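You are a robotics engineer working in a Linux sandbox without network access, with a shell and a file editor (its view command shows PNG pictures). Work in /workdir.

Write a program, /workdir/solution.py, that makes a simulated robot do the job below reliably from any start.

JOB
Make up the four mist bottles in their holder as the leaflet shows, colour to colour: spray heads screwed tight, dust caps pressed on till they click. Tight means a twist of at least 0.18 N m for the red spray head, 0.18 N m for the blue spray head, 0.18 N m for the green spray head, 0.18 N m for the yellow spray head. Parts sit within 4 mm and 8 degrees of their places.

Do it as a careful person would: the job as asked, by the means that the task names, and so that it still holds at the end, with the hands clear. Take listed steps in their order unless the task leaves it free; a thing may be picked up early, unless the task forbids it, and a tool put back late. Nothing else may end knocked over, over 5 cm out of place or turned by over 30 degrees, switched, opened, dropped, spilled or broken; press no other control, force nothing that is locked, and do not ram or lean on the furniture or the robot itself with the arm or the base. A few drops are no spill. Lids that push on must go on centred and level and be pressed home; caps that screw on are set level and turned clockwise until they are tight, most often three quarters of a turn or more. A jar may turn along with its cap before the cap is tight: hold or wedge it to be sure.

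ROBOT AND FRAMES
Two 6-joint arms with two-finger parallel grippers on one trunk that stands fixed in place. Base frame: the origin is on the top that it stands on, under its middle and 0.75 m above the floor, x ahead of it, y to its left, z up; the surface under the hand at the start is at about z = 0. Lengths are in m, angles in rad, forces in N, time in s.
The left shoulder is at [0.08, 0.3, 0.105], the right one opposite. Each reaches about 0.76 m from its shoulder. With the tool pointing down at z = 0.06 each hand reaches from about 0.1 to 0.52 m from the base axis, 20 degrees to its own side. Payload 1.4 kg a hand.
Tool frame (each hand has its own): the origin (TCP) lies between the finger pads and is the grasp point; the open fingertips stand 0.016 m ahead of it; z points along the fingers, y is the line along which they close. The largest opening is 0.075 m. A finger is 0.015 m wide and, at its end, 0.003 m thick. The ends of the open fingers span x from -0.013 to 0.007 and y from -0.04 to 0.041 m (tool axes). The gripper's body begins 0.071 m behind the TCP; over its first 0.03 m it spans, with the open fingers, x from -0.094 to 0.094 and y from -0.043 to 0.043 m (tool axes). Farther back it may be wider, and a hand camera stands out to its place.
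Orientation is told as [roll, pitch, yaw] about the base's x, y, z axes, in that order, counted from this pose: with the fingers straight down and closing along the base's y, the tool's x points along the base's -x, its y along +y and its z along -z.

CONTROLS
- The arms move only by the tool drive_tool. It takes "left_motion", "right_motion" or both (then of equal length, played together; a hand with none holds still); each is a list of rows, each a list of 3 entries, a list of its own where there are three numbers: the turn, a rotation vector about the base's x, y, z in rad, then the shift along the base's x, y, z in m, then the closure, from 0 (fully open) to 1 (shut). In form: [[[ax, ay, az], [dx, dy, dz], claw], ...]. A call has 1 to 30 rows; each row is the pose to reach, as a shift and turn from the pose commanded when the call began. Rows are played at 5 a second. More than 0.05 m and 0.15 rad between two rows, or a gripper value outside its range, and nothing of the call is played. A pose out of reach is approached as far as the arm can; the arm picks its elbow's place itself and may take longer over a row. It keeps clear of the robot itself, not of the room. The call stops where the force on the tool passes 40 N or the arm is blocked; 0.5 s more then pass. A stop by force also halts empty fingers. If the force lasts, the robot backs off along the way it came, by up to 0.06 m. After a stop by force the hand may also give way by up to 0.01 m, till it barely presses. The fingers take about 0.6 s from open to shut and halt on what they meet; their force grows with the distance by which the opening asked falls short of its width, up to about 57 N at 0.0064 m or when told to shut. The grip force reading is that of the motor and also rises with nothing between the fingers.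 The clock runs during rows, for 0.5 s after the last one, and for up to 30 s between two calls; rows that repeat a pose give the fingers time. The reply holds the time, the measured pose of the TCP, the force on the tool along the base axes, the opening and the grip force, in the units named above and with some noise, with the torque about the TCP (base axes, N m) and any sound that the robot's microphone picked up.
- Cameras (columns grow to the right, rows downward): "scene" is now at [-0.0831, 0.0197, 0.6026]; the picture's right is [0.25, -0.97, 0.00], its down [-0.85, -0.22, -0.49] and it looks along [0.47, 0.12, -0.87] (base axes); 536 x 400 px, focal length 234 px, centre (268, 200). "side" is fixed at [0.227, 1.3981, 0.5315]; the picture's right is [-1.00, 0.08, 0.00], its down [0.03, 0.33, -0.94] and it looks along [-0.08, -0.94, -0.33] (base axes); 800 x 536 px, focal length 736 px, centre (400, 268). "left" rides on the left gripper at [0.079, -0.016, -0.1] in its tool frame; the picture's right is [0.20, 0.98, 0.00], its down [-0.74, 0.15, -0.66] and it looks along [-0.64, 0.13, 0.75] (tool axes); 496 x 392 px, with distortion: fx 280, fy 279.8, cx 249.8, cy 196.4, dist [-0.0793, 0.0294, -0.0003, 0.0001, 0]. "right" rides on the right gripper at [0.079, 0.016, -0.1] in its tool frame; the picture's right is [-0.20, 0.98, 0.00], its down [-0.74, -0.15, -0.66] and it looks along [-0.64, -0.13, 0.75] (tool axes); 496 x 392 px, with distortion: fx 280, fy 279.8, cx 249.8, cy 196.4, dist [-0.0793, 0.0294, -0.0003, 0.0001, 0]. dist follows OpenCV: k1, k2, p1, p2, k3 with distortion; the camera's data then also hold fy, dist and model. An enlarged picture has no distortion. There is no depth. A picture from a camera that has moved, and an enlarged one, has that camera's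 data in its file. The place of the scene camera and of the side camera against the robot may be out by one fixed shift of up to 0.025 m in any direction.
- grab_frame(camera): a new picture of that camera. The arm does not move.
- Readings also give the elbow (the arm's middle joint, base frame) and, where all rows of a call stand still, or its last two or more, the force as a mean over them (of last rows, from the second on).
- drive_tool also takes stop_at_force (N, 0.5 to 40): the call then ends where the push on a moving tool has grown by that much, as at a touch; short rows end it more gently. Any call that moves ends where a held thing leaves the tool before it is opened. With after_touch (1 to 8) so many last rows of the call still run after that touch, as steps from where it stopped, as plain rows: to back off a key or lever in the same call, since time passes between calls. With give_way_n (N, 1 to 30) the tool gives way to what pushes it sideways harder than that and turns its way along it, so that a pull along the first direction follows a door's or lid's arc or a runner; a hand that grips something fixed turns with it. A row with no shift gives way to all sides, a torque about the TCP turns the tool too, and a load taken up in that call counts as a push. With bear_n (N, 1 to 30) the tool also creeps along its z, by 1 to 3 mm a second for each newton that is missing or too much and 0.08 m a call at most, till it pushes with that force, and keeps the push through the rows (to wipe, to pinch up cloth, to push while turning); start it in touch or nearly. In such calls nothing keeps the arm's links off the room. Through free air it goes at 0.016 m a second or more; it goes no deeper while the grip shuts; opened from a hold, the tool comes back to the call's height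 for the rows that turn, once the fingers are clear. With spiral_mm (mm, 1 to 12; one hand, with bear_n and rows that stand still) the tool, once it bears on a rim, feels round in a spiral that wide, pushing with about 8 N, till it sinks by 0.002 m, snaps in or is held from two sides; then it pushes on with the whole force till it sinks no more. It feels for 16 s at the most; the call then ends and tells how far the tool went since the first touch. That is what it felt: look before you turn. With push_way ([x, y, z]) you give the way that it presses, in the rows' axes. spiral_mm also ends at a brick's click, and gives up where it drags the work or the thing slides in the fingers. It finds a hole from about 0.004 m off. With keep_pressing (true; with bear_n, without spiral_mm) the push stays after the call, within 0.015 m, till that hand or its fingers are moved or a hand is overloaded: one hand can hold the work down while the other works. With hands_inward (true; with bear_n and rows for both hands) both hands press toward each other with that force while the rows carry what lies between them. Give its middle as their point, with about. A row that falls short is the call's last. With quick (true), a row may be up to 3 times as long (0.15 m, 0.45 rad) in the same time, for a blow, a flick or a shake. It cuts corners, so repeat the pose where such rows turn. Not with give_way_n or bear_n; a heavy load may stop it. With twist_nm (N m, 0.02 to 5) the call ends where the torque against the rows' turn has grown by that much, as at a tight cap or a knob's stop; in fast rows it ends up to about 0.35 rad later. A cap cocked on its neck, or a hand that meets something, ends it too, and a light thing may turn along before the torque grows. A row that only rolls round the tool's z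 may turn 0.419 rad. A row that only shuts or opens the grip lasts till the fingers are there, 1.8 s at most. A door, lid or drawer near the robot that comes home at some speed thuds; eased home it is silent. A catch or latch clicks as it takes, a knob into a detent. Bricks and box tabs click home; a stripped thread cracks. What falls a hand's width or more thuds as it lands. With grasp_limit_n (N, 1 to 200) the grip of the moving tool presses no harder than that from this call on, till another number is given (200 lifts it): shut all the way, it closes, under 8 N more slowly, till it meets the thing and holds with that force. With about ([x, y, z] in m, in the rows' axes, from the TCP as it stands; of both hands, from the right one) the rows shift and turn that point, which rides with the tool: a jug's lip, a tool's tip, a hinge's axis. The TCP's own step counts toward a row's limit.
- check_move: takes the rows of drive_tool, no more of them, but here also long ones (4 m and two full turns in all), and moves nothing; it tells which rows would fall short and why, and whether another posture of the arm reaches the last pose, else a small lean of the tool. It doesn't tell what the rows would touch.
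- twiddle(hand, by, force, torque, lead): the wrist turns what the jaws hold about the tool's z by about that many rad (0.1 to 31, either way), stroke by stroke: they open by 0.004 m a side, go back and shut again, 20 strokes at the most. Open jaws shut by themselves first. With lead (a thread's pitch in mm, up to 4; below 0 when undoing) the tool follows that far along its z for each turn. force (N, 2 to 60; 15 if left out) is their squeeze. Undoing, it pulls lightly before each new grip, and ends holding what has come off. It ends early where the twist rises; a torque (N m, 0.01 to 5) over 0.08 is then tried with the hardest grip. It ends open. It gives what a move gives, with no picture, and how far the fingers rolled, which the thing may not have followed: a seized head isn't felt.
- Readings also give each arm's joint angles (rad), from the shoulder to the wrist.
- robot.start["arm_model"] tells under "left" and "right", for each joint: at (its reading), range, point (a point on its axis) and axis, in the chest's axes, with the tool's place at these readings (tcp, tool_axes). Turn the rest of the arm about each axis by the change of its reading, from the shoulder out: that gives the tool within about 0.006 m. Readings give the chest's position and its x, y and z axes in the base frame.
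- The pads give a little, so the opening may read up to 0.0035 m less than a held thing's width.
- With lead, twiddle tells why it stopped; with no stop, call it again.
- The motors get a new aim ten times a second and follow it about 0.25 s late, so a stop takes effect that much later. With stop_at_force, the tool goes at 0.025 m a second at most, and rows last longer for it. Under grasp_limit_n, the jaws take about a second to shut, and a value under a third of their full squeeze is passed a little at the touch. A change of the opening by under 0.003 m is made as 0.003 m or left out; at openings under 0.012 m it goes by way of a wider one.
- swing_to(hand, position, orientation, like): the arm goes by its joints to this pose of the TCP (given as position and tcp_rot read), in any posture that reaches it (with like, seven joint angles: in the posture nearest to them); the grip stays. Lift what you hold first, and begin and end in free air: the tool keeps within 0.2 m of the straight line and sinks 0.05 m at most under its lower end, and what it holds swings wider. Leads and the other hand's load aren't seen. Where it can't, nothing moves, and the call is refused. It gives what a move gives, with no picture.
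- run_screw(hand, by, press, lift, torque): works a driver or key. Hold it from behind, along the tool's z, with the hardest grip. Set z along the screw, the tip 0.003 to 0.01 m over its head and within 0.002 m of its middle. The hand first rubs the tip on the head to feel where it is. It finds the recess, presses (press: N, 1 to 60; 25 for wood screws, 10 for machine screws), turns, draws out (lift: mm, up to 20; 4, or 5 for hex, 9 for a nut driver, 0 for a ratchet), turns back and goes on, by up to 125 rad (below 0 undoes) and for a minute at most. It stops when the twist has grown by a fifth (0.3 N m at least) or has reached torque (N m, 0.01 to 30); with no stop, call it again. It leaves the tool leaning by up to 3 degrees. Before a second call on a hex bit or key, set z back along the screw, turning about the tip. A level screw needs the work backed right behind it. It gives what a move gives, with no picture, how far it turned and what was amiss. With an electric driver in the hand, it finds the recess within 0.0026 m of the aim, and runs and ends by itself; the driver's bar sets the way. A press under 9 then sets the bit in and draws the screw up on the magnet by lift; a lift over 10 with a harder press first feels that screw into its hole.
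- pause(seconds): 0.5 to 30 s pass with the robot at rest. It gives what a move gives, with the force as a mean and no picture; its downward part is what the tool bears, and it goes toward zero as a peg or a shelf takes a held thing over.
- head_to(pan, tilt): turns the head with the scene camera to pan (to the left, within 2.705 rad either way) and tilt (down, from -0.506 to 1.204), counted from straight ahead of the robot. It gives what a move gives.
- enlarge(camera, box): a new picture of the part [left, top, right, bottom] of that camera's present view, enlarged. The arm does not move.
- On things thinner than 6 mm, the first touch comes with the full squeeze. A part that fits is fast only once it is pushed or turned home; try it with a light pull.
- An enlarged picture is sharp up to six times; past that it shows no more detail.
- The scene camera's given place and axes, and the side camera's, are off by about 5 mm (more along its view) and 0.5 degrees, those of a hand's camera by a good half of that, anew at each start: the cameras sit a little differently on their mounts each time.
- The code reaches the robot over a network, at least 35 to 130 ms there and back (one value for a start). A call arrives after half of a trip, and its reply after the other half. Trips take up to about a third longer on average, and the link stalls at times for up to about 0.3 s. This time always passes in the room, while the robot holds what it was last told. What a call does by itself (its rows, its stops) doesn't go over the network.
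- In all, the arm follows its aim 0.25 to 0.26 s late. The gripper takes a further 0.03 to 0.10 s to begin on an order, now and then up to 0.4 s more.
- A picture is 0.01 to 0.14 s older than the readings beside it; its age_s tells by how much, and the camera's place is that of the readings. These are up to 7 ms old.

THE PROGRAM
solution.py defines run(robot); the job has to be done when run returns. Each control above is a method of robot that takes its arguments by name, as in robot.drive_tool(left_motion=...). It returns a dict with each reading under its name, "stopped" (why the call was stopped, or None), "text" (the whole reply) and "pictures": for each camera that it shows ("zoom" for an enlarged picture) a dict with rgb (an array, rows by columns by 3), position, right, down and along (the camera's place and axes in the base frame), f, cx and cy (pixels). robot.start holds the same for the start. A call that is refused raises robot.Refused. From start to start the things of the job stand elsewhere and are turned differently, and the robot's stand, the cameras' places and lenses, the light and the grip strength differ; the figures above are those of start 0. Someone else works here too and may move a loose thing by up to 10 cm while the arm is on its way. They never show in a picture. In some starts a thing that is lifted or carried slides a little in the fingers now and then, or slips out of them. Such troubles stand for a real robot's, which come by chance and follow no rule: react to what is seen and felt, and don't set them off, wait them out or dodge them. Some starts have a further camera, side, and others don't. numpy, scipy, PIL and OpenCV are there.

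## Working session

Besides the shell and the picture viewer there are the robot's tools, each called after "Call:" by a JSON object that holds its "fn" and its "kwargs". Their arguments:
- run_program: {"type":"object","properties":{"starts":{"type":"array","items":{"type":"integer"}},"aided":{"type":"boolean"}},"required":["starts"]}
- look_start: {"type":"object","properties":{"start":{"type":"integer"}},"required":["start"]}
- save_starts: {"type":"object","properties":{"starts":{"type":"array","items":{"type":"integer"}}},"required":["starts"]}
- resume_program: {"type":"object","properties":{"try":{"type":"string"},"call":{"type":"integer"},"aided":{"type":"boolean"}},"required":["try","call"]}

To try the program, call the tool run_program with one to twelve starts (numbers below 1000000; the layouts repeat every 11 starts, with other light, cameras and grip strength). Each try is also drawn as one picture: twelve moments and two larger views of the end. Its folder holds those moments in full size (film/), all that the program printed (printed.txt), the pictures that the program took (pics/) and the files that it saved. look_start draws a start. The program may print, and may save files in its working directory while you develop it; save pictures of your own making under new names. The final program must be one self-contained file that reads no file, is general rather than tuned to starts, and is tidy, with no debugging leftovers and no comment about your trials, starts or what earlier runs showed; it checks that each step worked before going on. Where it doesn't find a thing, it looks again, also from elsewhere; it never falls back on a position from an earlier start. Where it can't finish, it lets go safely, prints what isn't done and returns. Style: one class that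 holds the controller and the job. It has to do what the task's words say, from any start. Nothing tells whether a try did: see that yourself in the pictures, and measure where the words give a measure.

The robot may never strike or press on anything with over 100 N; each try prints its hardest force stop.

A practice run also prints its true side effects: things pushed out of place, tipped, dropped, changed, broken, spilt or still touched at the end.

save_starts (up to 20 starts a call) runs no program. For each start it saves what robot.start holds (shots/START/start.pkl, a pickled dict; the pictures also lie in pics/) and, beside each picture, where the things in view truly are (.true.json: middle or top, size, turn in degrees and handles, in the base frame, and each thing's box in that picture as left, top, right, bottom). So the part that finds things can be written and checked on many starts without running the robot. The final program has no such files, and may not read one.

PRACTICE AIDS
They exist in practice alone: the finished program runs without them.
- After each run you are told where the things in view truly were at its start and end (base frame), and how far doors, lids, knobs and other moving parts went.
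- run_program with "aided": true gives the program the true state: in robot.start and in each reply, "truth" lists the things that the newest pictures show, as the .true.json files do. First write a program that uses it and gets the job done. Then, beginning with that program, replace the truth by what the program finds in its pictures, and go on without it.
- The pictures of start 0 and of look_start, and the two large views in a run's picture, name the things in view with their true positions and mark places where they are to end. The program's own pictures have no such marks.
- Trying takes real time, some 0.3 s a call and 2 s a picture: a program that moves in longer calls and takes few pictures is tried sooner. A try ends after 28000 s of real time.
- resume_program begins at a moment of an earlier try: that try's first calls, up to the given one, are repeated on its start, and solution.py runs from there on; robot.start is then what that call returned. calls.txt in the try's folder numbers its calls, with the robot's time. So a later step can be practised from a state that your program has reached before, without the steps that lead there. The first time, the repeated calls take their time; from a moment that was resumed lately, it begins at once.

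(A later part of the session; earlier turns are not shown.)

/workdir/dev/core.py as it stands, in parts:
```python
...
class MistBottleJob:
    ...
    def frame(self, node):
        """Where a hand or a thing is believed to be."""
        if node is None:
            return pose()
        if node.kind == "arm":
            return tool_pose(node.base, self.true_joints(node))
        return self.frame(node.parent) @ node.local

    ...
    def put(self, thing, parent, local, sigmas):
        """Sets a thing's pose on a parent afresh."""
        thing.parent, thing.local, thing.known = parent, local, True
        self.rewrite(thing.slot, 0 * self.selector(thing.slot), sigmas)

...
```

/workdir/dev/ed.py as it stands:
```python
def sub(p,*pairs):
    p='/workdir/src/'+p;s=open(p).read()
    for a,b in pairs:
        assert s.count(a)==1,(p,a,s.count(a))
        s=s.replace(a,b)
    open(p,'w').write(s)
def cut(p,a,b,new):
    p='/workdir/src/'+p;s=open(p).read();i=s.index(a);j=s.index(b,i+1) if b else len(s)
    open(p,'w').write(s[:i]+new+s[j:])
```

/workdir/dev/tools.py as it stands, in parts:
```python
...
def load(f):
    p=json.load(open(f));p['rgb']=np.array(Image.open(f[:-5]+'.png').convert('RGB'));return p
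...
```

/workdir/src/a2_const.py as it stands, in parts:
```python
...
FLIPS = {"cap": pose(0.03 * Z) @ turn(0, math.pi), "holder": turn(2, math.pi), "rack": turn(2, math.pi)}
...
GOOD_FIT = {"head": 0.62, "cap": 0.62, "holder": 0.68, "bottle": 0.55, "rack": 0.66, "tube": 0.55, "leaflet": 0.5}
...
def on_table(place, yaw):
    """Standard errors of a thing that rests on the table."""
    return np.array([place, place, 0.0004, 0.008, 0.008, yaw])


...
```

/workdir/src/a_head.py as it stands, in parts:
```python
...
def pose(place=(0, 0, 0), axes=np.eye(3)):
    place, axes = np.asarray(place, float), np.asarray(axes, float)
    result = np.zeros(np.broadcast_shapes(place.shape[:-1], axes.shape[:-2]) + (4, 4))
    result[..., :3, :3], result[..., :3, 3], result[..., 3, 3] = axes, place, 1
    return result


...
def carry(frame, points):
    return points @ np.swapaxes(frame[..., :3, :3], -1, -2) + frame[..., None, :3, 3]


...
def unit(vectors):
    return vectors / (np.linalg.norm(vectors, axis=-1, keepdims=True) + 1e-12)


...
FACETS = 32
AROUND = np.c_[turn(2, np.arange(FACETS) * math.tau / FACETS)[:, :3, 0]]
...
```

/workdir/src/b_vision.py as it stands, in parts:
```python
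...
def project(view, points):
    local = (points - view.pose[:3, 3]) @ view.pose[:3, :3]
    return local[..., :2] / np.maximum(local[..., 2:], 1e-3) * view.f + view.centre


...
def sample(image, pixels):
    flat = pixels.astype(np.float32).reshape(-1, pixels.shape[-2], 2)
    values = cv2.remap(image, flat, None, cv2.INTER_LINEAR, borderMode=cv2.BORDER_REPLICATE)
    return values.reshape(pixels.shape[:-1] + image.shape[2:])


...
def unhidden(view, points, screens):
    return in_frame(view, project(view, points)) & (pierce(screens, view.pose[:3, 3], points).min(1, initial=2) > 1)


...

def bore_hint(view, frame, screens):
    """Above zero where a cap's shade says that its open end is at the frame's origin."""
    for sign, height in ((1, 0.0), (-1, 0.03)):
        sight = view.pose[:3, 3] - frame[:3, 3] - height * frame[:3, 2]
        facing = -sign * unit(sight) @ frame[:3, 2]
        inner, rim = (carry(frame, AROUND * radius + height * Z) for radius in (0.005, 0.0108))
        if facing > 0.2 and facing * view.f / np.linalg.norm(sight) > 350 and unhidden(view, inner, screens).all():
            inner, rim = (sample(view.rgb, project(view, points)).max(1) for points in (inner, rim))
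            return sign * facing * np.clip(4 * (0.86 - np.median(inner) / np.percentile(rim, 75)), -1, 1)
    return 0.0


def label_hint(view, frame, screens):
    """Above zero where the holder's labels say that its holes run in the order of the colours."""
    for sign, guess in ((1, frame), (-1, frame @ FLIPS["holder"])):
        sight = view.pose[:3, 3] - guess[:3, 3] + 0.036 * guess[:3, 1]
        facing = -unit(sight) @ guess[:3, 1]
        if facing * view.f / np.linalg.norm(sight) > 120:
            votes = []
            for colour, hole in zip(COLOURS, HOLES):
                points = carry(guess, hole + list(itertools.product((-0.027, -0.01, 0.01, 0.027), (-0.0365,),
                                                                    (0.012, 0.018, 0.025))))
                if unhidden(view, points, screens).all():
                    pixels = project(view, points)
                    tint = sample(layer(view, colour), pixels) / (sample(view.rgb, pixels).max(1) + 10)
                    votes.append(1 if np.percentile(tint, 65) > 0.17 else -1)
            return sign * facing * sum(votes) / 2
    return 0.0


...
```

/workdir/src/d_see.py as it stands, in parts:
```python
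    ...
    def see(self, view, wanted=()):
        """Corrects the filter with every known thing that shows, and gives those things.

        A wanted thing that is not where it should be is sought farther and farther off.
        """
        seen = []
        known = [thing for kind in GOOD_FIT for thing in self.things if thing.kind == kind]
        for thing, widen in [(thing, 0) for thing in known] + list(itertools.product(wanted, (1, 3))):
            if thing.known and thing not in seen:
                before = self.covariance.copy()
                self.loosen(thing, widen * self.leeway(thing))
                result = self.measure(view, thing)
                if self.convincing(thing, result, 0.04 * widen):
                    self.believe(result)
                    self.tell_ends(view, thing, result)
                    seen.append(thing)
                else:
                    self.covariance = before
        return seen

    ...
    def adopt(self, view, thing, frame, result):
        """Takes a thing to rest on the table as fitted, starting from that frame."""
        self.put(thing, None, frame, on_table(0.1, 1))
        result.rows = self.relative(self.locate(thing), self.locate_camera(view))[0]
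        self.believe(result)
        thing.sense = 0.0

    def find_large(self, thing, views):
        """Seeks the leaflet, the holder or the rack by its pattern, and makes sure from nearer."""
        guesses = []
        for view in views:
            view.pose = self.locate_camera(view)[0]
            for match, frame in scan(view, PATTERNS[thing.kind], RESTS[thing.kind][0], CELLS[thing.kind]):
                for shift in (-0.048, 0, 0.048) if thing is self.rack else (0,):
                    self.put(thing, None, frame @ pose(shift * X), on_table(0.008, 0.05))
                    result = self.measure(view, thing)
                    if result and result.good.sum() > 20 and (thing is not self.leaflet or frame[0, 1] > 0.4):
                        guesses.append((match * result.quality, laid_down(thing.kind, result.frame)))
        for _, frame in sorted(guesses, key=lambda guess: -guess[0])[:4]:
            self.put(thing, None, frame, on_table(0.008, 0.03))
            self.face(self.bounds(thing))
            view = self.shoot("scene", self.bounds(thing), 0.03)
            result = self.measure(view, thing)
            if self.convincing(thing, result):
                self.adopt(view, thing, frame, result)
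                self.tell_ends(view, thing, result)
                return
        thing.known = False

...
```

```bash
cd /workdir; cat src/h_ops.py src/y_run.py src/z_log.py
```

```text
    # ------------------------------------------------------------ handling parts

    def lose(self, thing):
        """Forgets where a thing is; one that has left the jaws is taken to lie on the table below."""
        if thing.parent in self.arms:
            thing.parent.held = None
            self.put(thing, None, laid_down(thing.kind, self.frame(thing)), on_table(0.01, 0.2))
        thing.known = thing.done = False

    def find(self, thing):
        """Seeks a thing that was not where it should be: first where it stood, then everywhere."""
        for arm in self.arms:
            self.park(arm)
        for stand in (self.holder, self.rack):
            stand.known = True
            if stand not in self.look("scene", [stand], self.bounds(stand)):
                self.find_moved(stand)
        if thing.parent:
            thing.known = True
            thing.known = thing in self.look("scene", [thing], self.bounds(thing))
        self.hunt([thing], self.frame(thing)[:3, 3])
        if not thing.known:
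            thing.tries += 2
            raise RuntimeError(f"the {thing.name} was not found")

    def find_moved(self, stand):
        """Seeks the holder or the rack anew and keeps it the same way round."""
        before, sense = self.frame(stand), stand.sense
        stand.known = False
        self.find_stands([stand])
        if not stand.known:
            self.put(stand, None, before, on_table(0.005, 0.05))
        if stand.local[:3, 0] @ before[:3, 0] < 0:
            self.flip(stand)
        stand.sense = sense

    def watch(self, arm, wanted, points, sure=lambda: True, wide=False):
        """Looks with a hand's camera, then from elsewhere, until the wanted things are seen well enough."""
        unseen, other = list(wanted), self.other(arm)
        for camera in (arm.name, "scene", other.name):
            if camera != other.name or self.take_view(other, points.mean(0), owners=wanted):
                seen = self.look(camera, unseen, None if wide and camera == arm.name else points)
                unseen = [thing for thing in unseen if thing not in seen]
                if not unseen and sure():
                    break
        for thing in unseen:
            if thing is not arm.held:
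                self.lose(thing)
        if unseen:
            raise RuntimeError(f"the {unseen[0].name} is not where it should be")

    def line_up(self, arm, aim, wanted, points, sure=lambda: True):
        """Looks and corrects until the hand is where aim() wants it."""
        for _ in range(3):
            self.settle(arm, aim())
            self.watch(arm, wanted, points, sure)
            if np.linalg.norm(between(self.frame(arm), aim())[:3]) < 0.0025:
                break
        self.settle(arm, aim())

    def holds(self, arm, way):
        return way.width - 0.004 < arm.gap < way.width + 0.003

    def check_grip(self, arm):
        if not self.holds(arm, STYLES[arm.held.kind]):
            raise RuntimeError(f"the {arm.held.name} has slipped")

    def goal(self, part):
        return self.frame(part.support) @ part.seat

    def misfit(self, thing, goal):
        """How far a thing is off a pose: sideways, upward, and in the lean of its axis."""
        frame = self.frame(thing)
        off = (frame - goal)[:3] @ np.r_[thing.form.middle, 1]
        return math.hypot(*off[:2]), off[2], angle_between(frame[:3, 2], goal[:3, 2])

    def is_seated(self, part):
        aside, above, lean = self.misfit(part, self.goal(part))
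        loose = part.kind in ("head", "cap") and not part.done
        return (part.parent is part.support and aside < 0.004 and -0.013 < above < (0.006 if loose else 0.0035)
                and lean < (0.25 if loose else 0.1))

    def pick_up(self, part):
        way = STYLES[part.kind]
        if part.kind == "cap" and part.parent is None:
            self.make_out_ends(part, 2)
        arm, grip = self.plan_pick(part, self.goal(part))
        planned = self.frame(part)
        self.set_jaws(arm, way.opening)
        self.reach(arm, planned @ grip @ pose(-way.back * Z))
        self.watch(arm, [part], self.bounds(part), wide=True)
        change = between(planned, self.frame(part))
        if np.linalg.norm(change[:3]) > 0.012 or np.linalg.norm(change[3:]) > 0.25:
            return
        gripped = carry(self.frame(part), way.station * Z + 0.02 * np.array([[0, 0, -1], [0, 0, 1]]))
        self.line_up(arm, lambda: self.frame(part) @ grip @ pose(-0.03 * Z), [part], gripped)
        self.settle(arm, self.frame(part) @ grip)
        self.set_jaws(arm, 0, way.force)
        if not self.holds(arm, way):
            self.loosen(part, self.leeway(part))
            raise RuntimeError(f"the jaws missed the {part.name}")
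        if part.parent:
            self.loosen(part.parent, 0.2 * self.leeway(part.parent))
        self.take_hold(arm, part)
        arm.retreat = pose(way.lift * Z) @ self.frame(arm)
        self.withdraw(arm)
        self.check_grip(arm)
        self.loosen(part, 0.4 * SLIP)
        self.look(arm.name, [part], self.bounds(part))

    def take_hold(self, arm, part):
        """The flat jaws have brought the part's axis to the middle between them."""
        self.hand_over(part, arm)
        arm.held = part
        self.loosen(part, [0.001, 0.003, 0.001, 0.05, 0.02, 0.05])
        offsets = np.outer(STYLES[part.kind].station + np.array([-0.008, 0.008]), part.local[:3, 2])
        rows = np.array([lever(offset)[1] for offset in offsets]) @ self.selector(part.slot)
        self.observe(rows, -(part.local[:3, 3] + offsets)[:, 1], np.full(2, 0.0003))

    def deliver(self, part):
        """Puts a held part in its place, or on the table where another grip can take it on."""
        arm = part.parent
        spin, merit = self.plan_place(arm, self.goal(part))
        if merit < 0.1 or part.tries % 3 == 2:
            rest = self.plan_rest(arm, self.goal(part))
            if rest.merit > (merit + 0.05 if merit < 0.1 else 0.1):
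                part.tries += part.tries % 3 == 2
                return self.lay_aside(arm, rest.frame)
        if merit <= 0:
            raise RuntimeError(f"the {part.name} cannot be brought to its place")
        return self.put_down(arm, part.support, part.seat @ spin)

    def lay_aside(self, arm, rest):
        thing, way = arm.held, STYLES[arm.held.kind]
        spin, merit = self.plan_place(arm, rest)
        if merit <= 0:
            raise RuntimeError(f"the {thing.name} cannot be put down")
        self.reach(arm, pose(way.lift * Z) @ rest @ spin @ inverse(thing.local))
        for height in (0.02, 0.001):
            self.loosen(thing, 0.3 * SLIP)
            self.look(arm.name, [thing])
            self.settle(arm, pose(height * Z) @ rest @ spin @ inverse(thing.local), rounds=3)
        self.release(arm, None, laid_down(thing.kind, self.frame(thing)), on_table(0.003, 0.06))

    def put_down(self, arm, support, seat):
        part, way = arm.held, STYLES[arm.held.kind]

        def aim(height):
            return pose(height * Z) @ self.frame(support) @ seat @ inverse(part.local)

        def line_up(height):
            joint = self.goal(part) @ pose((way.entry[0] - 0.008) * Z)
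            self.line_up(arm, lambda: aim(height), [part, support], carry(joint, np.outer((-0.025, 0.035), Z)),
                         lambda: self.doubt(part, support) < way.sure)

        self.reach(arm, aim(way.lift))
        self.check_grip(arm)
        self.loosen(part, 0.4 * SLIP)
        self.watch(arm, [part, support], self.bounds(part, support), wide=True)
        for height in way.entry:
            line_up(height)
        self.slide(arm, aim(way.drop), 0.3)
        if self.misfit(part, self.goal(part))[1] < way.slack + 0.003:
            self.settle(arm, aim(way.drop), rounds=2)
        self.loosen(part, 0.3 * SLIP)
        self.look(arm.name, [part])
        aside, above, _ = self.misfit(part, self.goal(part))
        if aside > 0.006 or above > way.slack:
            raise RuntimeError(f"the {part.name} does not go onto its seat")
        self.release(arm, support, seat, 0.4 * PLAY)

    def release(self, arm, parent, local, sigmas):
        """Opens the jaws, draws back, and makes sure that the thing has stayed."""
        thing, way = arm.held, STYLES[arm.held.kind]
        self.set_jaws(arm, way.opening)
        arm.held, arm.retreat = None, self.frame(arm) @ pose(-way.back * Z)
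        self.put(thing, parent, local, sigmas)
        if parent:
            self.loosen(self.holder, 0.2 * SHOVE)
        self.withdraw(arm)
        self.watch(arm, [thing], self.bounds(thing))

    # ------------------------------------------------------------ screwing and pressing

    def stroke(self, arm, head, grip, angles, hard):
        """Grips a head, turns it while pressing the bottle down, lets go and turns back; gives why it stopped."""
        way = STYLES["screw"]
        self.line_up(arm, lambda: pose(self.frame(head)[:3, 3]) @ turn(2, angles[0]) @ grip, [head, head.support],
                     carry(self.frame(head), np.outer((-0.03, 0.04), Z)))
        self.set_jaws(arm, 0, 200 if hard else 25)
        if not self.holds(arm, way):
            raise RuntimeError(f"the jaws missed the {head.name}")
        sinks = np.minimum((angles[0] - angles) / math.tau * PITCH, max(head.local[2, 3] - HEAD_HOME, 0))
        tools = pose(self.frame(head)[:3, 3] - np.outer(sinks, Z)) @ turn(2, angles) @ grip
        postures = self.pushing(arm, tools, 25 if hard else 10)
        stopped = (self.follow(arm, postures[:1], 0.4, touching=True)
                   or self.follow(arm, postures[1:], 0.5 if hard else 0.9, touching=True, twist_nm=TIGHT if hard else 0.15))
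        if not stopped:
            self.move(arm, solve_joints(arm.base, tools[-1:]), 0.6, touching=True)
        reached = np.linalg.norm(tools[:, :3, :3] - self.frame(arm)[:3, :3], axis=(1, 2)).argmin()
        self.set_jaws(arm, way.opening)
        head.local = pose(-sinks[reached] * Z) @ head.local
        self.loosen(head, [0.0004, 0.0004, 0.001, 0.01, 0.01, 0])
        self.loosen(head.support, [0.0008, 0.0008, 0.0002, 0.008, 0.008, 0])
        self.loosen(self.holder, np.array([0.001, 0.001, 0, 0, 0, 0.006]) * (1 + hard))
        self.move(arm, solve_joints(arm.base, tools[reached::-1]))
        return stopped

    def screw(self, head):
        """Turns a head down, and on until it has twice stopped the hand with the full twist."""
        way = STYLES["screw"]
        arm, grip, angles = self.plan_strokes(head)
        self.set_jaws(arm, way.opening)
        self.reach(arm, pose(self.frame(head)[:3, 3]) @ turn(2, angles[0]) @ grip @ pose(-way.back * Z))
        self.watch(arm, [head, head.support], self.bounds(head, head.support), wide=True)
        stops, stopped = 0, None
        for _ in range(10 + math.ceil(30 / np.ptp(angles))):
            hard = bool(stopped) or head.local[2, 3] < HEAD_HOME + 0.001
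            stopped = self.stroke(arm, head, grip, angles[:10] if hard else angles, hard)
            stops += bool(hard and stopped and "twist" in stopped and head.local[2, 3] < HEAD_HOME + 0.002)
            if stops == 2:
                return self.withdraw(arm)
        raise RuntimeError(f"the {head.name} does not get tight")

    def press(self, cap):
        """Presses a cap with the shut fingertips until it clicks."""
        way = STYLES["press"]
        arm, grip = self.plan_press(cap)

        def aim(height):
            return pose(self.frame(cap)[:3, 3] + height * Z) @ grip

        self.set_jaws(arm, 0)
        self.reach(arm, aim(way.lift))
        for force in (20, 27):
            snaps = self.snaps
            self.line_up(arm, lambda: aim(0.008), [cap], self.bounds(cap))
            self.settle(arm, aim(0.0015))
            if not self.follow(arm, self.pushing(arm, aim(-0.001)[None], force), 0.25, touching=True):
                self.move(arm, solve_joints(arm.base, aim(0.003)[None]), 0.5, touching=True)
            self.loosen(cap, [0.0005, 0.0005, 0.002, 0.03, 0.03, 0])
            self.loosen(self.holder, 0.2 * SHOVE)
            if self.snaps > snaps:
                return self.withdraw(arm)
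        self.withdraw(arm)
        self.watch(arm, [cap, cap.support], self.bounds(cap, cap.support))
        if cap.local[2, 3] > CAP_HOME + 0.0007:
            raise RuntimeError(f"the {cap.name} does not click")
        return None

    # ------------------------------------------------------------ the job

    def attend(self, part):
        """Does whatever a part needs next until it is in its place and fast."""
        for _ in range(10):
            if not part.known or not part.support.known:
                self.find(part.support if part.known else part)
            elif part.parent in self.arms:
                self.deliver(part)
            elif not self.is_seated(part):
                self.pick_up(part)
            else:
                if part.kind == "head":
                    self.screw(part)
                elif part.kind == "cap":
                    self.press(part)
                part.done = True
                return
        raise RuntimeError(f"the {part.name} does not get to its place")

    def next_part(self):
        """The part in a hand, else the least tried one of the earliest step that is left."""
        waiting = [next(((stage, part) for stage, part in enumerate(stack) if not part.done), None) for stack in self.stacks]
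        waiting = [(stage, part) for stage, part in filter(None, waiting) if part.tries < PATIENCE]
        held = [arm.held for arm in self.arms if arm.held]
        return next(iter(held), None) or min(waiting, key=lambda each: (each[0], each[1].tries), default=(0, None))[1]

    def recover(self):
        """Frees the hands after something went wrong."""
        self.note(self.robot.pause(seconds=0.5))
        for arm in self.arms:
            if arm.held and not self.holds(arm, STYLES[arm.held.kind]):
                self.lose(arm.held)
            if not arm.held and arm.claw == 1:
                self.set_jaws(arm, min(arm.gap + 0.018, 0.075))
            self.withdraw(arm)
            if arm.held and arm.held.tries >= PATIENCE:
                self.let_go(arm)

    def let_go(self, arm):
        """Puts what a hand holds on the table."""
        for _ in range(3):
            with contextlib.suppress(RuntimeError, self.robot.Refused):
                rest = self.plan_rest(arm) if arm.held else None
                if rest and rest.merit > 0:
                    self.lay_aside(arm, rest.frame)
        if arm.held:
            with contextlib.suppress(RuntimeError, self.robot.Refused):
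                lowered = pose(-self.bounds(arm.held)[:, 2].min() * Z) @ self.frame(arm)
                self.follow(arm, solve_joints(arm.base, lowered[None]), stop_at_force=8)
            self.lose(arm.held)
            self.set_jaws(arm, 0.075)

    def inspect(self):
        """With the hands clear, makes sure that what was done still holds."""
        for arm in self.arms:
            self.park(arm)
        for bottle, _, head, cap in self.stacks:
            shown = [part for part in (bottle, head, cap) if part.done]
            if shown:
                self.look("scene", shown, self.bounds(*shown))
            for part in shown:
                part.done = self.is_seated(part)

    def work(self):
        for _ in range(2):
            while part := self.next_part():
                try:
                    self.attend(part)
                except (RuntimeError, self.robot.Refused):
                    part.tries += 1
                    with contextlib.suppress(RuntimeError, self.robot.Refused):
                        self.recover()
            self.inspect()
            if not self.next_part():
                break

    def run(self):
        try:
            self.get_ready()
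            self.work()
        except (RuntimeError, self.robot.Refused) as trouble:
            print("Stopped:", trouble)
        left = [f"{part.name} of the {colour} bottle" for colour, stack in zip(COLOURS, self.stacks)
                for part in stack if not part.done]
        print("Not done: " + ", ".join(left) if left else "All four bottles are made up.")


def run(robot):
    MistBottleJob(robot).run()


# ================================================================ DEV LOGGING
import os, time, pickle, traceback, json
import ctypes
    for _n in ('openblas_set_num_threads', 'openblas_set_num_threads64_', 'scipy_openblas_set_num_threads64_', 'scipy_openblas_set_num_threads'):
        try: getattr(ctypes.CDLL(_p), _n)(1)
        except Exception: pass
cv2.setNumThreads(1)
np.set_printoptions(precision=1, suppress=True, linewidth=200)
_L = Record(f=open('log.txt', 'w'), depth=0, n=0, t=0.0, fits=[], truth=None, robot=None)
os.makedirs('ov', exist_ok=True); os.makedirs('ck', exist_ok=True)
def say(*a): print(f'[{getattr(_L.robot, "_n", 0)} {_L.t:.0f}s]', ' ' * _L.depth, *a, file=_L.f, flush=True)
def _short(a):
    if isinstance(a, Record): return getattr(a, 'name', '?')
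    if isinstance(a, (list, tuple)) and a and isinstance(a[0], Record): return '[' + ','.join(map(_short, a)) + ']'
    if isinstance(a, np.ndarray): return str(a[:3, 3] * 1e3) if a.shape == (4, 4) else str(np.round(a, 2).tolist()) if a.size <= 6 else '.'
    if isinstance(a, float): return f'{a:.4g}'
    return str(a)[:60] if isinstance(a, (str, int, bool, type(None))) else '.'
def _wrap(name, after=None):
    if not hasattr(MistBottleJob, name): return
    f = getattr(MistBottleJob, name)
    def g(self, *a, **k):
        say(name, *map(_short, a)); _L.depth += 1; t0 = time.process_time()
        try: r = f(self, *a, **k)
        except Exception as e:
            say('!!', name, repr(e)[:200]); raise
        finally: _L.depth -= 1
        if after: after(self, r, time.process_time() - t0, *a)
        return r
    setattr(MistBottleJob, name, g)
_LEN = {'bottle': .135, 'tube': .132, 'head': .044, 'cap': .030, 'holder': .039}
def _err(job, thing, truth):
    best = None
    for t in truth or ():
        if t['name'] == thing.name and thing.kind in _LEN:
            F = job.frame(thing); T = turn(2, math.radians(t['yaw'])) @ turn(0, math.radians(t['tilt']))
            d = (F[:3, 3] + F[:3, 2] * _LEN[thing.kind] / 2 - t['centre']) * 1e3; k = 0 if thing.kind == 'holder' else 2
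            if best is None or np.linalg.norm(d) < best[0]: best = np.linalg.norm(d), f' E{d} {math.degrees(angle_between(F[:3, k], T[:3, k])):.0f}d'
    return best[1] if best else ''
def _tag(t): return (t.colour or ' ')[0].strip() + t.kind[:2]
_note = MistBottleJob.note
def note(self, reply):
    _L.t = reply['time_s']; _L.robot = self.robot
    for l in reply.get('text', '').split('\n'):
        if l.startswith(('heard', 'stopped')) or 'reach' in l or 'short' in l: say('  >>', l[:170])
    self_ = _note(self, reply); _L.last = reply
    return self_
MistBottleJob.note = note
_measure = MistBottleJob.measure
def measure(self, view, thing):
    r = _measure(self, view, thing)
    if r: _L.fits.append((thing, r, project(view, carry(r.frame, r.edges[:, :3])), sum(f[0] is thing for f in _L.fits)))
    return r
MistBottleJob.measure = measure
def _flush():
    v = getattr(_L, 'view', None)
    if v is None: return
    im = np.clip(v.rgb, 0, 255).astype(np.uint8).copy()
    for thing, r, px, x in _L.fits[-40:]:
        for p, g in zip(px, r.good): cv2.circle(im, (int(p[0] * 4), int(p[1] * 4)), 3, (0, 255, 0) if g > .5 else (255, 0, 255), -1, cv2.LINE_AA, 2)
        p = px.mean(0); cv2.putText(im, f'{_tag(thing)}{r.quality:.2f}', (int(p[0]) + 8, int(p[1]) + 10 * int(x)), 0, .38, (0, 255, 255), 1)
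    cv2.putText(im, f'{v.id} {v.name}', (4, 14), 0, .5, (255, 0, 0), 1)
    cv2.imwrite(f'ov/{v.id:04d}.jpg', im[..., ::-1]); _L.fits = []; _L.view = None
_shoot = MistBottleJob.shoot
def shoot(self, *a, **k):
    _flush(); v = _shoot(self, *a, **k); v.id = getattr(self.robot, '_n', 0); _L.view = v
    return v
MistBottleJob.shoot = shoot
def state(job): return {k: v for k, v in job.__dict__.items() if k != 'robot'}
def dump(job, name, **more):
    for v in job.lenses.values(): v.layers = {}
    st = state(job); st['lenses'] = {k: Record(**dict(v.__dict__, rgb=v.rgb.shape)) for k, v in job.lenses.items()}
    forms = [t.form for t in job.things]
    for t in job.things: t.form = None
    pickle.dump(dict(st, **more), open(f'ck/{name}.pkl', 'wb'))
    for t, f in zip(job.things, forms): t.form = f
def restore(robot, path):
    job = MistBottleJob.__new__(MistBottleJob); job.__dict__.update(pickle.load(open(path, 'rb'))); job.robot = robot
    for t in job.things: t.form = SHAPES[t.kind]
    for v in job.lenses.values(): v.rgb = np.zeros(v.rgb, np.float32)
    return job
_see = MistBottleJob.see
def see(self, view, wanted=(), *a, **k):
    n = len(_L.fits); t0 = time.process_time()
    dump(self, 'last', view=Record(**dict(view.__dict__, layers={}, rgb=view.rgb.astype(np.float16))))
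    seen = _see(self, view, wanted, *a, **k); out = []
    for thing, r, _, x in _L.fits[n:]:
        out.append(f'{"" if thing in seen else "~"}{_tag(thing)}{"+" * min(x, 2)}:{r.quality:.2f}/{r.surprise:.0f}')
    miss = [t for t in wanted if t not in seen]
    if miss: os.rename('ck/last.pkl', f'ck/miss{view.id}.pkl')
    say(f'see#{view.id}', view.name, f'f{view.f:.0f} {time.process_time() - t0:.1f}s', *out, '|', *[_tag(t) + _err(self, t, _L.truth) for t in wanted], 'MISS' * bool(miss))
    return seen
MistBottleJob.see = see
def report(job):
    truth = None
    if _L.truth is not None:
        truth = _L.all
    for t in job.things:
        if t.kind != 'jaws': say('  *', t.name, (f'{job.frame(t)[:3, 3] * 1e3} sense {t.sense:.1f} on {_short(t.parent)}' + _err(job, t, truth)) if t.known else 'UNKNOWN')
    for a in job.arms: say('  *', a.name, 'off', job.errors[a.offsets] * 1e3, 'sag', job.errors[a.sag] * 1e3, 'mount', job.errors[a.mount] * 1e3, 'stand', job.errors[a.stand] * 1e3)
    say('  * scene', job.errors[job.scene_slot] * 1e3)
def _adopted(self, r, dt, view, thing, frame, result):
    _L.fits.append((thing, result, project(view, carry(result.frame, result.edges[:, :3])), 0))
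    say('  adopted', f'#{view.id} q{result.quality:.2f}', _short(self.frame(thing)), _err(self, thing, _L.truth))
def _settled(self, r, dt, arm, goal, *a):
    d = between(self.frame(arm), goal); say('  left', d[:3] * 1e3, np.degrees(d[3:]), 'F', _L.last[arm.name + '_force'])
def _jaws(self, r, dt, arm, *a): say('  gap', arm.gap, _L.last[arm.name + '_finger_force'])
def _result(self, r, dt, *a): say('  ->', *(map(_short, r) if isinstance(r, tuple) else [_short(r)]), f'cpu {dt:.1f}')
_wrap('adopt', _adopted); _wrap('settle', _settled); _wrap('set_jaws', _jaws)
_route = MistBottleJob.route
def route(self, arm, goal):
    t0 = time.process_time(); r = _route(self, arm, goal); say('route', arm.name, _short(goal), len(r), f'legs cpu {time.process_time() - t0:.1f}'); return r
MistBottleJob.route = route
_wrap('plan_relay', lambda s, r, dt, *a: say('  ->', f'{r.merit:.2f}', _short(r.frame), f'cpu {dt:.1f}'))
_wrap('plan_strokes', lambda s, r, dt, *a: say('  ->', r[0].name, f'lean {math.degrees(math.acos(-r[1][2, 2])):.0f} arc {len(r[2]) * 10 - 10} cpu {dt:.1f}'))
for _n in 'plan_pick plan_place plan_press doubt stroke misfit'.split(): _wrap(_n, _result)
for _n in ('hunt calibrate find_large flip pick_up put_down find recover screw press attend take_view deliver lay_aside release lose '
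           'turn_head line_up let_go find_moved make_out_ends inspect').split(): _wrap(_n)
_attend = MistBottleJob.attend
def attend(self, part):
    dump(self, f't{getattr(self.robot, "_n", 0)}')
    return _attend(self, part)
MistBottleJob.attend = attend
_tell = MistBottleJob.tell_ends
def tell_ends(self, view, thing, result):
    if thing.kind == 'cap' and _L.truth and thing.parent is None:
        e = _err(self, thing, _L.truth)
        if e and view.f / np.linalg.norm(result.frame[:3, 3] - view.pose[:3, 3]) > 700:
            with open('caps.pkl', 'ab') as f:
                px = project(view, carry(result.frame, thing.form.corners)); lo = px.min(0).astype(int).clip(0); hi = px.max(0).astype(int)
                pickle.dump(dict(rgb=view.rgb[lo[1]:hi[1], lo[0]:hi[0]].astype(np.float16), f=view.f, centre=view.centre - lo, pose=view.pose, frame=result.frame, screens=result.screens.astype(np.float32), wrong=int(e.split()[-1][:-1]) > 90, colour=thing.colour, name=view.name), f)
    return _tell(self, view, thing, result)
MistBottleJob.tell_ends = tell_ends
class _Robot:
    def __init__(s, r): s.r = r
    def __getattr__(s, k):
        v = getattr(s.r, k)
        if k != 'enlarge': return v
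        def f(**kw):
            r = v(**kw); _L.truth = r.get('truth'); _L.all = getattr(_L, 'all', []); names = {t['name'] for t in _L.truth or ()}
            _L.all = [t for t in _L.all if t['name'] not in names] + list(_L.truth or ())
            return r
        return f
DEV = json.load(open('/workdir/dev/opts.json'))
def run(robot):
    robot = _Robot(robot); t0 = time.time()
    try:
        if 'pictures' in robot.start and 'left' in (robot.start['pictures'] or {}): job = MistBottleJob(robot)
        else: job = restore(robot, DEV['resume']); job.note(robot.start) if 'time_s' in robot.start else None
        exec(DEV.get('do', 'job.run()'), globals(), {'job': job})
    except Exception:
        say(traceback.format_exc()); print(traceback.format_exc()[-600:])
    _flush(); report(job); dump(job, 'end'); say('real', time.time() - t0, 'cpu', time.process_time())
```

```bash
cd /workdir/dev; cat build.py ed.py tools.py sm.py ov.py fake.py t8.py; ls; ls ../runs | tail -12
```

```text
import glob,sys
def core(): return ''.join(open(f).read() for f in sorted(glob.glob('/workdir/src/[a-y]*.py'),key=lambda f:f.replace('_','0')))
if __name__=='__main__':
    s=core();open('/workdir/dev/core.py','w').write(s)
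    if len(sys.argv)>1:
        if sys.argv[1]!='final': s+=open('/workdir/src/z_log.py').read()
        open('/workdir/solution.py','w').write(s)
    print(s.count('\n'),'lines')
def sub(p,*pairs):
    p='/workdir/src/'+p;s=open(p).read()
    for a,b in pairs:
        assert s.count(a)==1,(p,a,s.count(a))
        s=s.replace(a,b)
    open(p,'w').write(s)
def cut(p,a,b,new):
    p='/workdir/src/'+p;s=open(p).read();i=s.index(a);j=s.index(b,i+1) if b else len(s)
    open(p,'w').write(s[:i]+new+s[j:])
import pickle, numpy as np, cv2, math, json, glob, time
from types import SimpleNamespace as NS
import core as C
from core import *
np.set_printoptions(precision=3,suppress=True,linewidth=180)
LEN={'bottle':.135,'tube':.132,'head':.044,'cap':.030,'holder':.039}
def kindof(t):
    n=t['name']
    for k in ('holder','bottle','tube','head','cap'):
        if k in n: return k,(n.split()[0] if n.split()[0] in COLOURS else None)
def tframe(t):
    k,_=kindof(t);return pose(t['centre'])@turn(2,math.radians(t['yaw']))@turn(0,math.radians(t['tilt']))@pose((0,0,-LEN[k]/2))
def start(s): return pickle.load(open(f'/workdir/shots/{s}/start.pkl','rb'))
def draw(view,results,scale=1,img=None):
    im=np.clip(view.rgb,0,255).astype(np.uint8).copy()
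    if scale!=1: im=cv2.resize(im,None,fx=scale,fy=scale,interpolation=cv2.INTER_CUBIC)
    for name,r in results:
        if r is None: continue
        px=(r.pixels if hasattr(r,'pixels') else project(view,carry(r.frame,r.edges[:,:3])))
        for p,g in zip((px+0.5)*scale-0.5,r.good):
            cv2.circle(im,(int(round(p[0]*4)),int(round(p[1]*4))),4,(0,255,0) if g>.5 else (255,0,255),-1,cv2.LINE_AA,2)
        p=px.mean(0)*scale;cv2.putText(im,f'{name} {r.quality:.2f}',(int(p[0])+8,int(p[1])),0,.38,(0,255,255),1)
    return im
def sheet(ims,n,path='/tmp/a.png',w=None,h=None):
    w=w or max(i.shape[1] for i in ims);h=h or max(i.shape[0] for i in ims);o=[]
    for im in ims:
        c=np.zeros((h,w,3),np.uint8);a=im[:h,max(0,(im.shape[1]-w)//2):][:,:w];c[:a.shape[0],:a.shape[1]]=a;o.append(c)
    while len(o)%n:o.append(o[0]*0)
    cv2.imwrite(path,np.vstack([np.hstack(o[k:k+n]) for k in range(0,len(o),n)])[...,::-1])
def undist(p):
    if 'dist' not in p or p['dist'] is None: return p
    K=np.array([[p['f'],0,p['cx']-.5],[0,p['fy'],p['cy']-.5],[0,0,1]]);K2=K.copy();K2[1,1]=p['f']
    return dict(p,rgb=cv2.undistort(p['rgb'],K,np.array(p['dist']),None,K2))
def rackframe(L):
    T=np.array([t['centre'] for t in L if 'tube' in t['name']]);c=T.mean(0);d=np.linalg.svd((T-c)[:,:2])[2][0]
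    return pose((c[0],c[1],0))@turn(2,math.atan2(d[1],d[0]))
def fromtruth(job,L,sig=(.0005,.0005,.0003,.005,.005,.01)):
    out={}
    for t in L:
        k,c=kindof(t);th=job.add_thing(k,c);job.put(th,None,tframe(t),sig);th.truth=tframe(t)
    th=job.add_thing('rack',None);job.put(th,None,rackframe(L),sig);th.truth=th.local.copy()
from PIL import Image
NONE=np.zeros((0,FACETS+2,4))
def load(f):
    p=json.load(open(f));p['rgb']=np.array(Image.open(f[:-5]+'.png').convert('RGB'));return p
def rundir(s): return sorted(glob.glob(f'/workdir/runs/*_start{s}' if '_' not in str(s) else f'/workdir/runs/{s}'))[-1]
def state(path,robot=None):
    job=MistBottleJob.__new__(MistBottleJob);job.__dict__.update(pickle.load(open(path,'rb')));job.robot=robot
    for t in job.things: t.form=SHAPES[t.kind]
    for v in job.lenses.values(): v.rgb=np.zeros(v.rgb,np.float32)
    if hasattr(job,'view'): job.view.rgb=job.view.rgb.astype(np.float32)
    return job
import sys,glob,re,numpy as np
for s in sys.argv[1:]:
    d=sorted(glob.glob(f'/workdir/runs/*_start{s}'))[-1];L=open(d+'/log.txt').read().split('\n')
    E=[];odd=[]
    for l in L:
        if '  * ' in l:
            m=re.search(r'E\[(.*)\] (\d+)d',l)
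            if m:
                e=np.array(m[1].split(),float);E.append(e)
                if int(m[2])>5: odd.append(l.split('* ')[1].split(' [')[0]+' '+re.search(r'sense \S+',l)[0]+f' {m[2]}d')
            if 'UNKNOWN' in l: odd.append(l.split('* ')[1])
    sur=[int(x) for l in L if 'see#' in l for x in re.findall(r'[ ][a-z]+\+*:0\.[6-9]\d/(\d+)',l)];rej=[x for l in L if 'see#' in l for x in re.findall(r'~[a-z]+\+*:0\.[7-9]\d/\d+',l)]
    E=np.array(E).reshape(-1,3);print(s,'mean',E.mean(0).round(1),'max',abs(E).max(0,initial=0),'surprise',np.percentile(sur or [0],[50,90]),rej,odd,L[-2][:60])
import sys,glob,cv2,numpy as np
def go(specs,n=4,w=420):
    ims=[]
    for sp in specs:
        run,ids=sp.split(':');d=sorted(glob.glob(f'/workdir/runs/{run}' if '_' in run else f'/workdir/runs/*_start{run}'))[-1]
        for i in ids.split(','):
            a,_,b=i.partition('-')
            for k in range(int(a),int(b or a)+1):
                im=cv2.imread(f'{d}/ov/{k:04d}.jpg') if glob.glob(f'{d}/ov/{k:04d}.jpg') else None
                if im is not None: ims.append(cv2.resize(im,(w,int(w*.77)),interpolation=cv2.INTER_AREA))
    n=min(n,len(ims))
    while len(ims)%n:ims.append(ims[0]*0)
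    cv2.imwrite('/tmp/a.png',np.vstack([np.hstack(ims[k:k+n]) for k in range(0,len(ims),n)]))
a=sys.argv[1:];n=4;w=420
if a[0].isdigit(): n=int(a.pop(0));w=520 if n<=3 else 420 if n==4 else 330
go(a,n,w)
"""kinematic fake robot that replays start pictures (crop+resize for zoom)"""
from tools import *
class Fake:
    Refused=ValueError
    def __init__(s,st):
        s.start=st;s.st={k:v for k,v in st.items() if k!='pictures'};s._n=0;s.st['stopped']=None;s.st['text']='';s.rows=0
    def head_to(s,pan,tilt): s._n+=1;return dict(s.st)
    def enlarge(s,camera,box):
        s._n+=1;p=s.start['pictures'][camera];H,W=p['rgb'].shape[:2];l,t,r,b=box;k=W/(r-l)
        return {'pictures':{'zoom':dict(p,rgb=cv2.resize(p['rgb'][t:b,l:r],(W,H),interpolation=cv2.INTER_CUBIC),f=p['f']*k,cx=(p['cx']-l)*k,cy=(p['cy']-t)*k)}}
    def drive_tool(s,**kw):
        s._n+=1
        for h,side in(('left',1),('right',-1)):
            if h+'_motion' in kw:
                T=pose(s.st[h+'_position'],Rotation.from_euler('xyz',s.st[h+'_tcp_rot']).as_matrix())@DOWN;P=T
                for a,d,c in kw[h+'_motion']:
                    N=nudged(T,np.r_[d,a]);e=between(P,N);assert np.linalg.norm(e[:3])<.05 and np.linalg.norm(e[3:])<.15,e;P=N;s.rows+=1
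                q=solve_joints(pose([.06,.3*side,.105]),P)
                s.st[h+'_position']=P[:3,3].tolist();s.st[h+'_tcp_rot']=Rotation.from_matrix((P@DOWN)[:3,:3]).as_euler('xyz').tolist()
                s.st[h+'_joint angles']=[-side*q[0],q[1],0,q[2],q[3],math.pi/2-side*q[4],-side*q[5]];s.st[h+'_finger_gap']=.075*(1-c);s.st['time_s']+=.5+.2*len(kw[h+'_motion'])
        return dict(s.st)
import os;os.makedirs('/tmp/w',exist_ok=True);os.chdir('/tmp/w')
from fake import *
import solution as S
S.run(Fake(start(3)))
D.pkl
X4.pkl
blobfit.py
boxfit.py
build.py
cal4.py
core.py
e1.py
e10.py
e11.py
e12.py
e13.py
e2.py
e3.py
e4.py
e5.py
e6.py
e7.py
e8.py
e9.py
ed.py
fake.py
fingercal.py
grid.py
kin.py
lay.py
modelfit.py
mv.py
opts.json
ov.py
refit.py
shapecal.py
sm.py
src_bak1
t1.py
t2.py
t3.py
t4.py
t5.py
t6.py
t7.py
t8.py
t9.py
tools.py
022_start35
022_start39
023_start44
023_start45
023_start46
023_start49
025_start55
025_start56
025_start57
025_start58
025_start59
025_start60
```

```bash
cd /workdir/dev; cat t9.py; cat lay.py; ls ../runs/025_start55 ../runs/025_start55/ck
```

```text
from tools import *
d=rundir(58);job=state(d+'/ck/end.pkl');print(job.errors[job.scene_slot]*1e3,np.sqrt(np.diag(job.covariance)[job.scene_slot])*1e3)
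fs=sorted(glob.glob(d+'/pics/*_zoom.json'));v=job.as_view('scene',load(fs[-1]))
job.put(job.rack,None,job.rack.local,on_table(.008,.03));r=job.measure(v,job.rack);print(r.quality,r.surprise,r.step*1e3)
D=[]
for f in glob.glob('/workdir/runs/025*/caps.pkl'):
    with open(f,'rb') as h:
        while True:
            try: D.append(pickle.load(h))
            except EOFError: break
rows=[];ims=[]
for d in D:
    v=NS(rgb=d['rgb'].astype(np.float32),f=d['f'],centre=d['centre'],pose=d['pose']);F=d['frame']@(FLIPS['cap'] if d['wrong'] else pose())
    if v.rgb.size==0: continue
    for sign,h in((1,0.),(-1,.03)):
        sight=v.pose[:3,3]-F[:3,3]-h*F[:3,2];facing=-sign*unit(sight)@F[:3,2];sc=v.f/np.linalg.norm(sight)
        P=carry(F,np.vstack([AROUND*r for r in(.002,.005,.007,.0085)])+h*Z)
        if facing>.12 and facing*sc>200 and unhidden(v,P,d['screens']).all():
            b=sample(cv2.GaussianBlur(v.rgb,(0,0),max(.5,facing*sc*.0006)),project(v,P)).max(1);lo,mid,hi=np.percentile(b,[10,50,90])
            rim=sample(v.rgb,project(v,carry(F,AROUND*.0109+h*Z))).max(1)
            rows.append((sign,facing,facing*sc,(hi-lo)/hi,mid/np.median(rim),lo/np.median(rim),d['colour']))
            im=np.clip(v.rgb,0,255).astype(np.uint8);k=110/max(im.shape);im=cv2.resize(im,None,fx=k,fy=k,interpolation=cv2.INTER_CUBIC);cv2.putText(im,f'{(hi-lo)/hi:.2f}',(2,10),0,.4,(0,0,0));ims.append((sign,(hi-lo)/hi,im))
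for s in(1,-1):
    print('open' if s>0 else 'closed')
    for r in sorted([r for r in rows if r[0]==s],key=lambda r:r[3]*s)[:16]: print('  %.2f %4.0f  var %.2f mid %.2f lo %.2f %s'%r[1:])
    print(len([r for r in rows if r[0]==s]))
sheet([i[2] for s in(1,-1) for i in sorted([i for i in ims if i[0]==s],key=lambda i:i[1]*s)[:28]],14,w=112,h=112)
import pickle, json, glob, numpy as np
def layout(s):
    seen={}
    for f in glob.glob(f'/workdir/shots/{s}/pics/*.true.json'):
        for t in json.load(open(f))['things']:
            seen[(t['name'],tuple(t['centre']))]=t
    return [seen[k] for k in sorted(seen)]
if __name__=='__main__':
    import cv2
    ims=[]
    COL={'red':(0,0,220),'blue':(220,80,0),'green':(0,160,0),'yellow':(0,190,220)}
    for s in range(11):
        k=330;im=np.full((280,580,3),255,np.uint8)
        P=lambda x,y:(int((0.93-y)*k),int((0.72-x)*k))
        for y in(.3,-.3):
            cv2.circle(im,P(.06,y),int(.05*k),(0,0,0),1);cv2.circle(im,P(.06,y),int(.345*k),(200,200,200),1);cv2.circle(im,P(.06,y),int(.6*k),(220,220,220),1)
        cv2.circle(im,P(0,0),int(.03*k),(0,0,0),-1)
        L=layout(s)
        for t in L:
            c=np.array(t['centre']);n=t['name'];col=COL.get(n.split()[0],(90,90,90));a=np.radians(t['yaw'])
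            if 'holder' in n:
                u=np.array([np.cos(a),np.sin(a)]);v=np.array([-u[1],u[0]])
                cv2.polylines(im,[np.array([P(*(c[:2]+i*.156*u+j*.036*v)) for i,j in((1,1),(1,-1),(-1,-1),(-1,1))])],True,col,1)
                for i,cc in enumerate(['red','blue','green','yellow']):cv2.circle(im,P(*(c[:2]+(-.117+.078*i)*u)),int(.026*k),COL[cc],1)
            elif 'bottle' in n and t['tilt']<45: cv2.circle(im,P(*c[:2]),int(.023*k),col,-1)
            elif 'tube' in n: cv2.circle(im,P(*c[:2]),3,col,-1)
            else:
                u=np.array([np.cos(a-np.pi/2),np.sin(a-np.pi/2)]);l=.0675 if 'bottle' in n else .015
                cv2.line(im,P(*(c[:2]-u*l)),P(*(c[:2]+u*l)),col,14 if 'bottle' in n else 7 if 'head' in n else 4);cv2.line(im,P(*c[:2]),P(*(c[:2]+u*(l+.025))),(0,0,0),1)
        cv2.putText(im,f'{s} n={len(L)}',(5,20),0,.6,(0,0,0));cv2.rectangle(im,(0,0),(579,279),(0,0,0));ims.append(im)
    ims.append(ims[0]*0+255)
    cv2.imwrite('/tmp/g.png',np.vstack([np.hstack(ims[i*3:i*3+3]) for i in range(4)]))
../runs/025_start55:
calls.txt
caps.pkl
ck
film
film.png
log.txt
ov
pics
printed.txt
solution.py

../runs/025_start55/ck:
end.pkl
last.pkl
```

```bash
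cd /workdir/dev; export PYTHONPATH=$PYTHONPATH:/workdir/dev:/workdir; cat > /tmp/e.py <<'EOF'
from ed import *
cut('b_vision.py','def bore_hint','def label_hint','''def bore_hint(view, frame, screens):
    """Above zero where a cap's shading says that its open end is at the frame's origin."""
    for sign, height in ((1, 0.0), (-1, 0.03)):
        sight = view.pose[:3, 3] - frame[:3, 3] - height * frame[:3, 2]
        facing = -sign * unit(sight) @ frame[:3, 2]
        scale = facing * view.f / np.linalg.norm(sight)
        rings = carry(frame, np.vstack([AROUND * r for r in (0.002, 0.005, 0.007, 0.0085, 0.0109)]) + height * Z)
        if facing > 0.25 and scale > 350 and unhidden(view, rings[:-FACETS], screens).all():
            disc, rim = np.split(project(view, rings), [-FACETS])
            low, high = np.percentile(sample(cv2.GaussianBlur(view.rgb, (0, 0), 0.0006 * scale), disc).max(1), [10, 90])
            shade = 2 - low / high - low / np.median(sample(view.rgb, rim).max(1))
            return sign * facing * np.clip(4 * (shade - 0.5), -1, 1)
    return 0.0


''')
sub('d_see.py',
('''        known = [thing for kind in GOOD_FIT for thing in self.things if thing.kind == kind]
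''','''        known = [thing for kind in GOOD_FIT for thing in self.things if thing.kind == kind != "leaflet"]
'''),
('''        self.put(thing, None, frame, on_table(0.1, 1))
''','''        self.put(thing, None, frame, np.full(6, 0.1) if thing is self.leaflet else on_table(0.1, 1))
'''),
('''            self.put(thing, None, frame, on_table(0.008, 0.03))
''','''            self.put(thing, None, frame, on_table(0.008, 0.03) + (0, 0, 0.002, 0, 0, 0))
'''))
EOF
python /tmp/e.py; python build.py dev; cat opts.json
cat > t10.py <<'EOF'
from tools import *
import sys
D=[]
for f in glob.glob(f'/workdir/runs/{sys.argv[1]}/caps.pkl'):
    with open(f,'rb') as h:
        while True:
            try: D.append(pickle.load(h))
            except EOFError: break
R=[]
for d in D:
    v=NS(rgb=d['rgb'].astype(np.float32),f=d['f'],centre=d['centre'],pose=d['pose']);F=d['frame']@(FLIPS['cap'] if d['wrong'] else pose())
    if v.rgb.size==0: continue
    s=v.pose[:3,3]-F[:3,3];h=bore_hint(v,F,d['screens'])
    if h: R.append((np.sign(-unit(s)@F[:3,2]),h,d['colour'],d['name']))
for s in(1,-1):
    r=sorted([x for x in R if x[0]==s],key=lambda x:x[1]);print('open' if s>0 else 'closed',len(r),[f'{x[1]:.2f}{x[2][0]}{x[3][0]}' for x in r[:14]],np.median([x[1] for x in r]))
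EOF
python t10.py '025*'
```

```text
2046 lines
{"do":"job.get_ready()"}
open 5 ['0.08rs', '0.26rs', '0.45rs', '0.63rr', '0.83rl'] 0.45252670109791604
closed 14 ['0.20rs', '0.21rr', '0.27br', '0.32gs', '0.43gr', '0.43rs', '0.56rs', '0.56gs', '0.62bs', '0.66gs', '0.69gs', '0.83gl', '0.84br', '0.95bl'] 0.555983729611548
```

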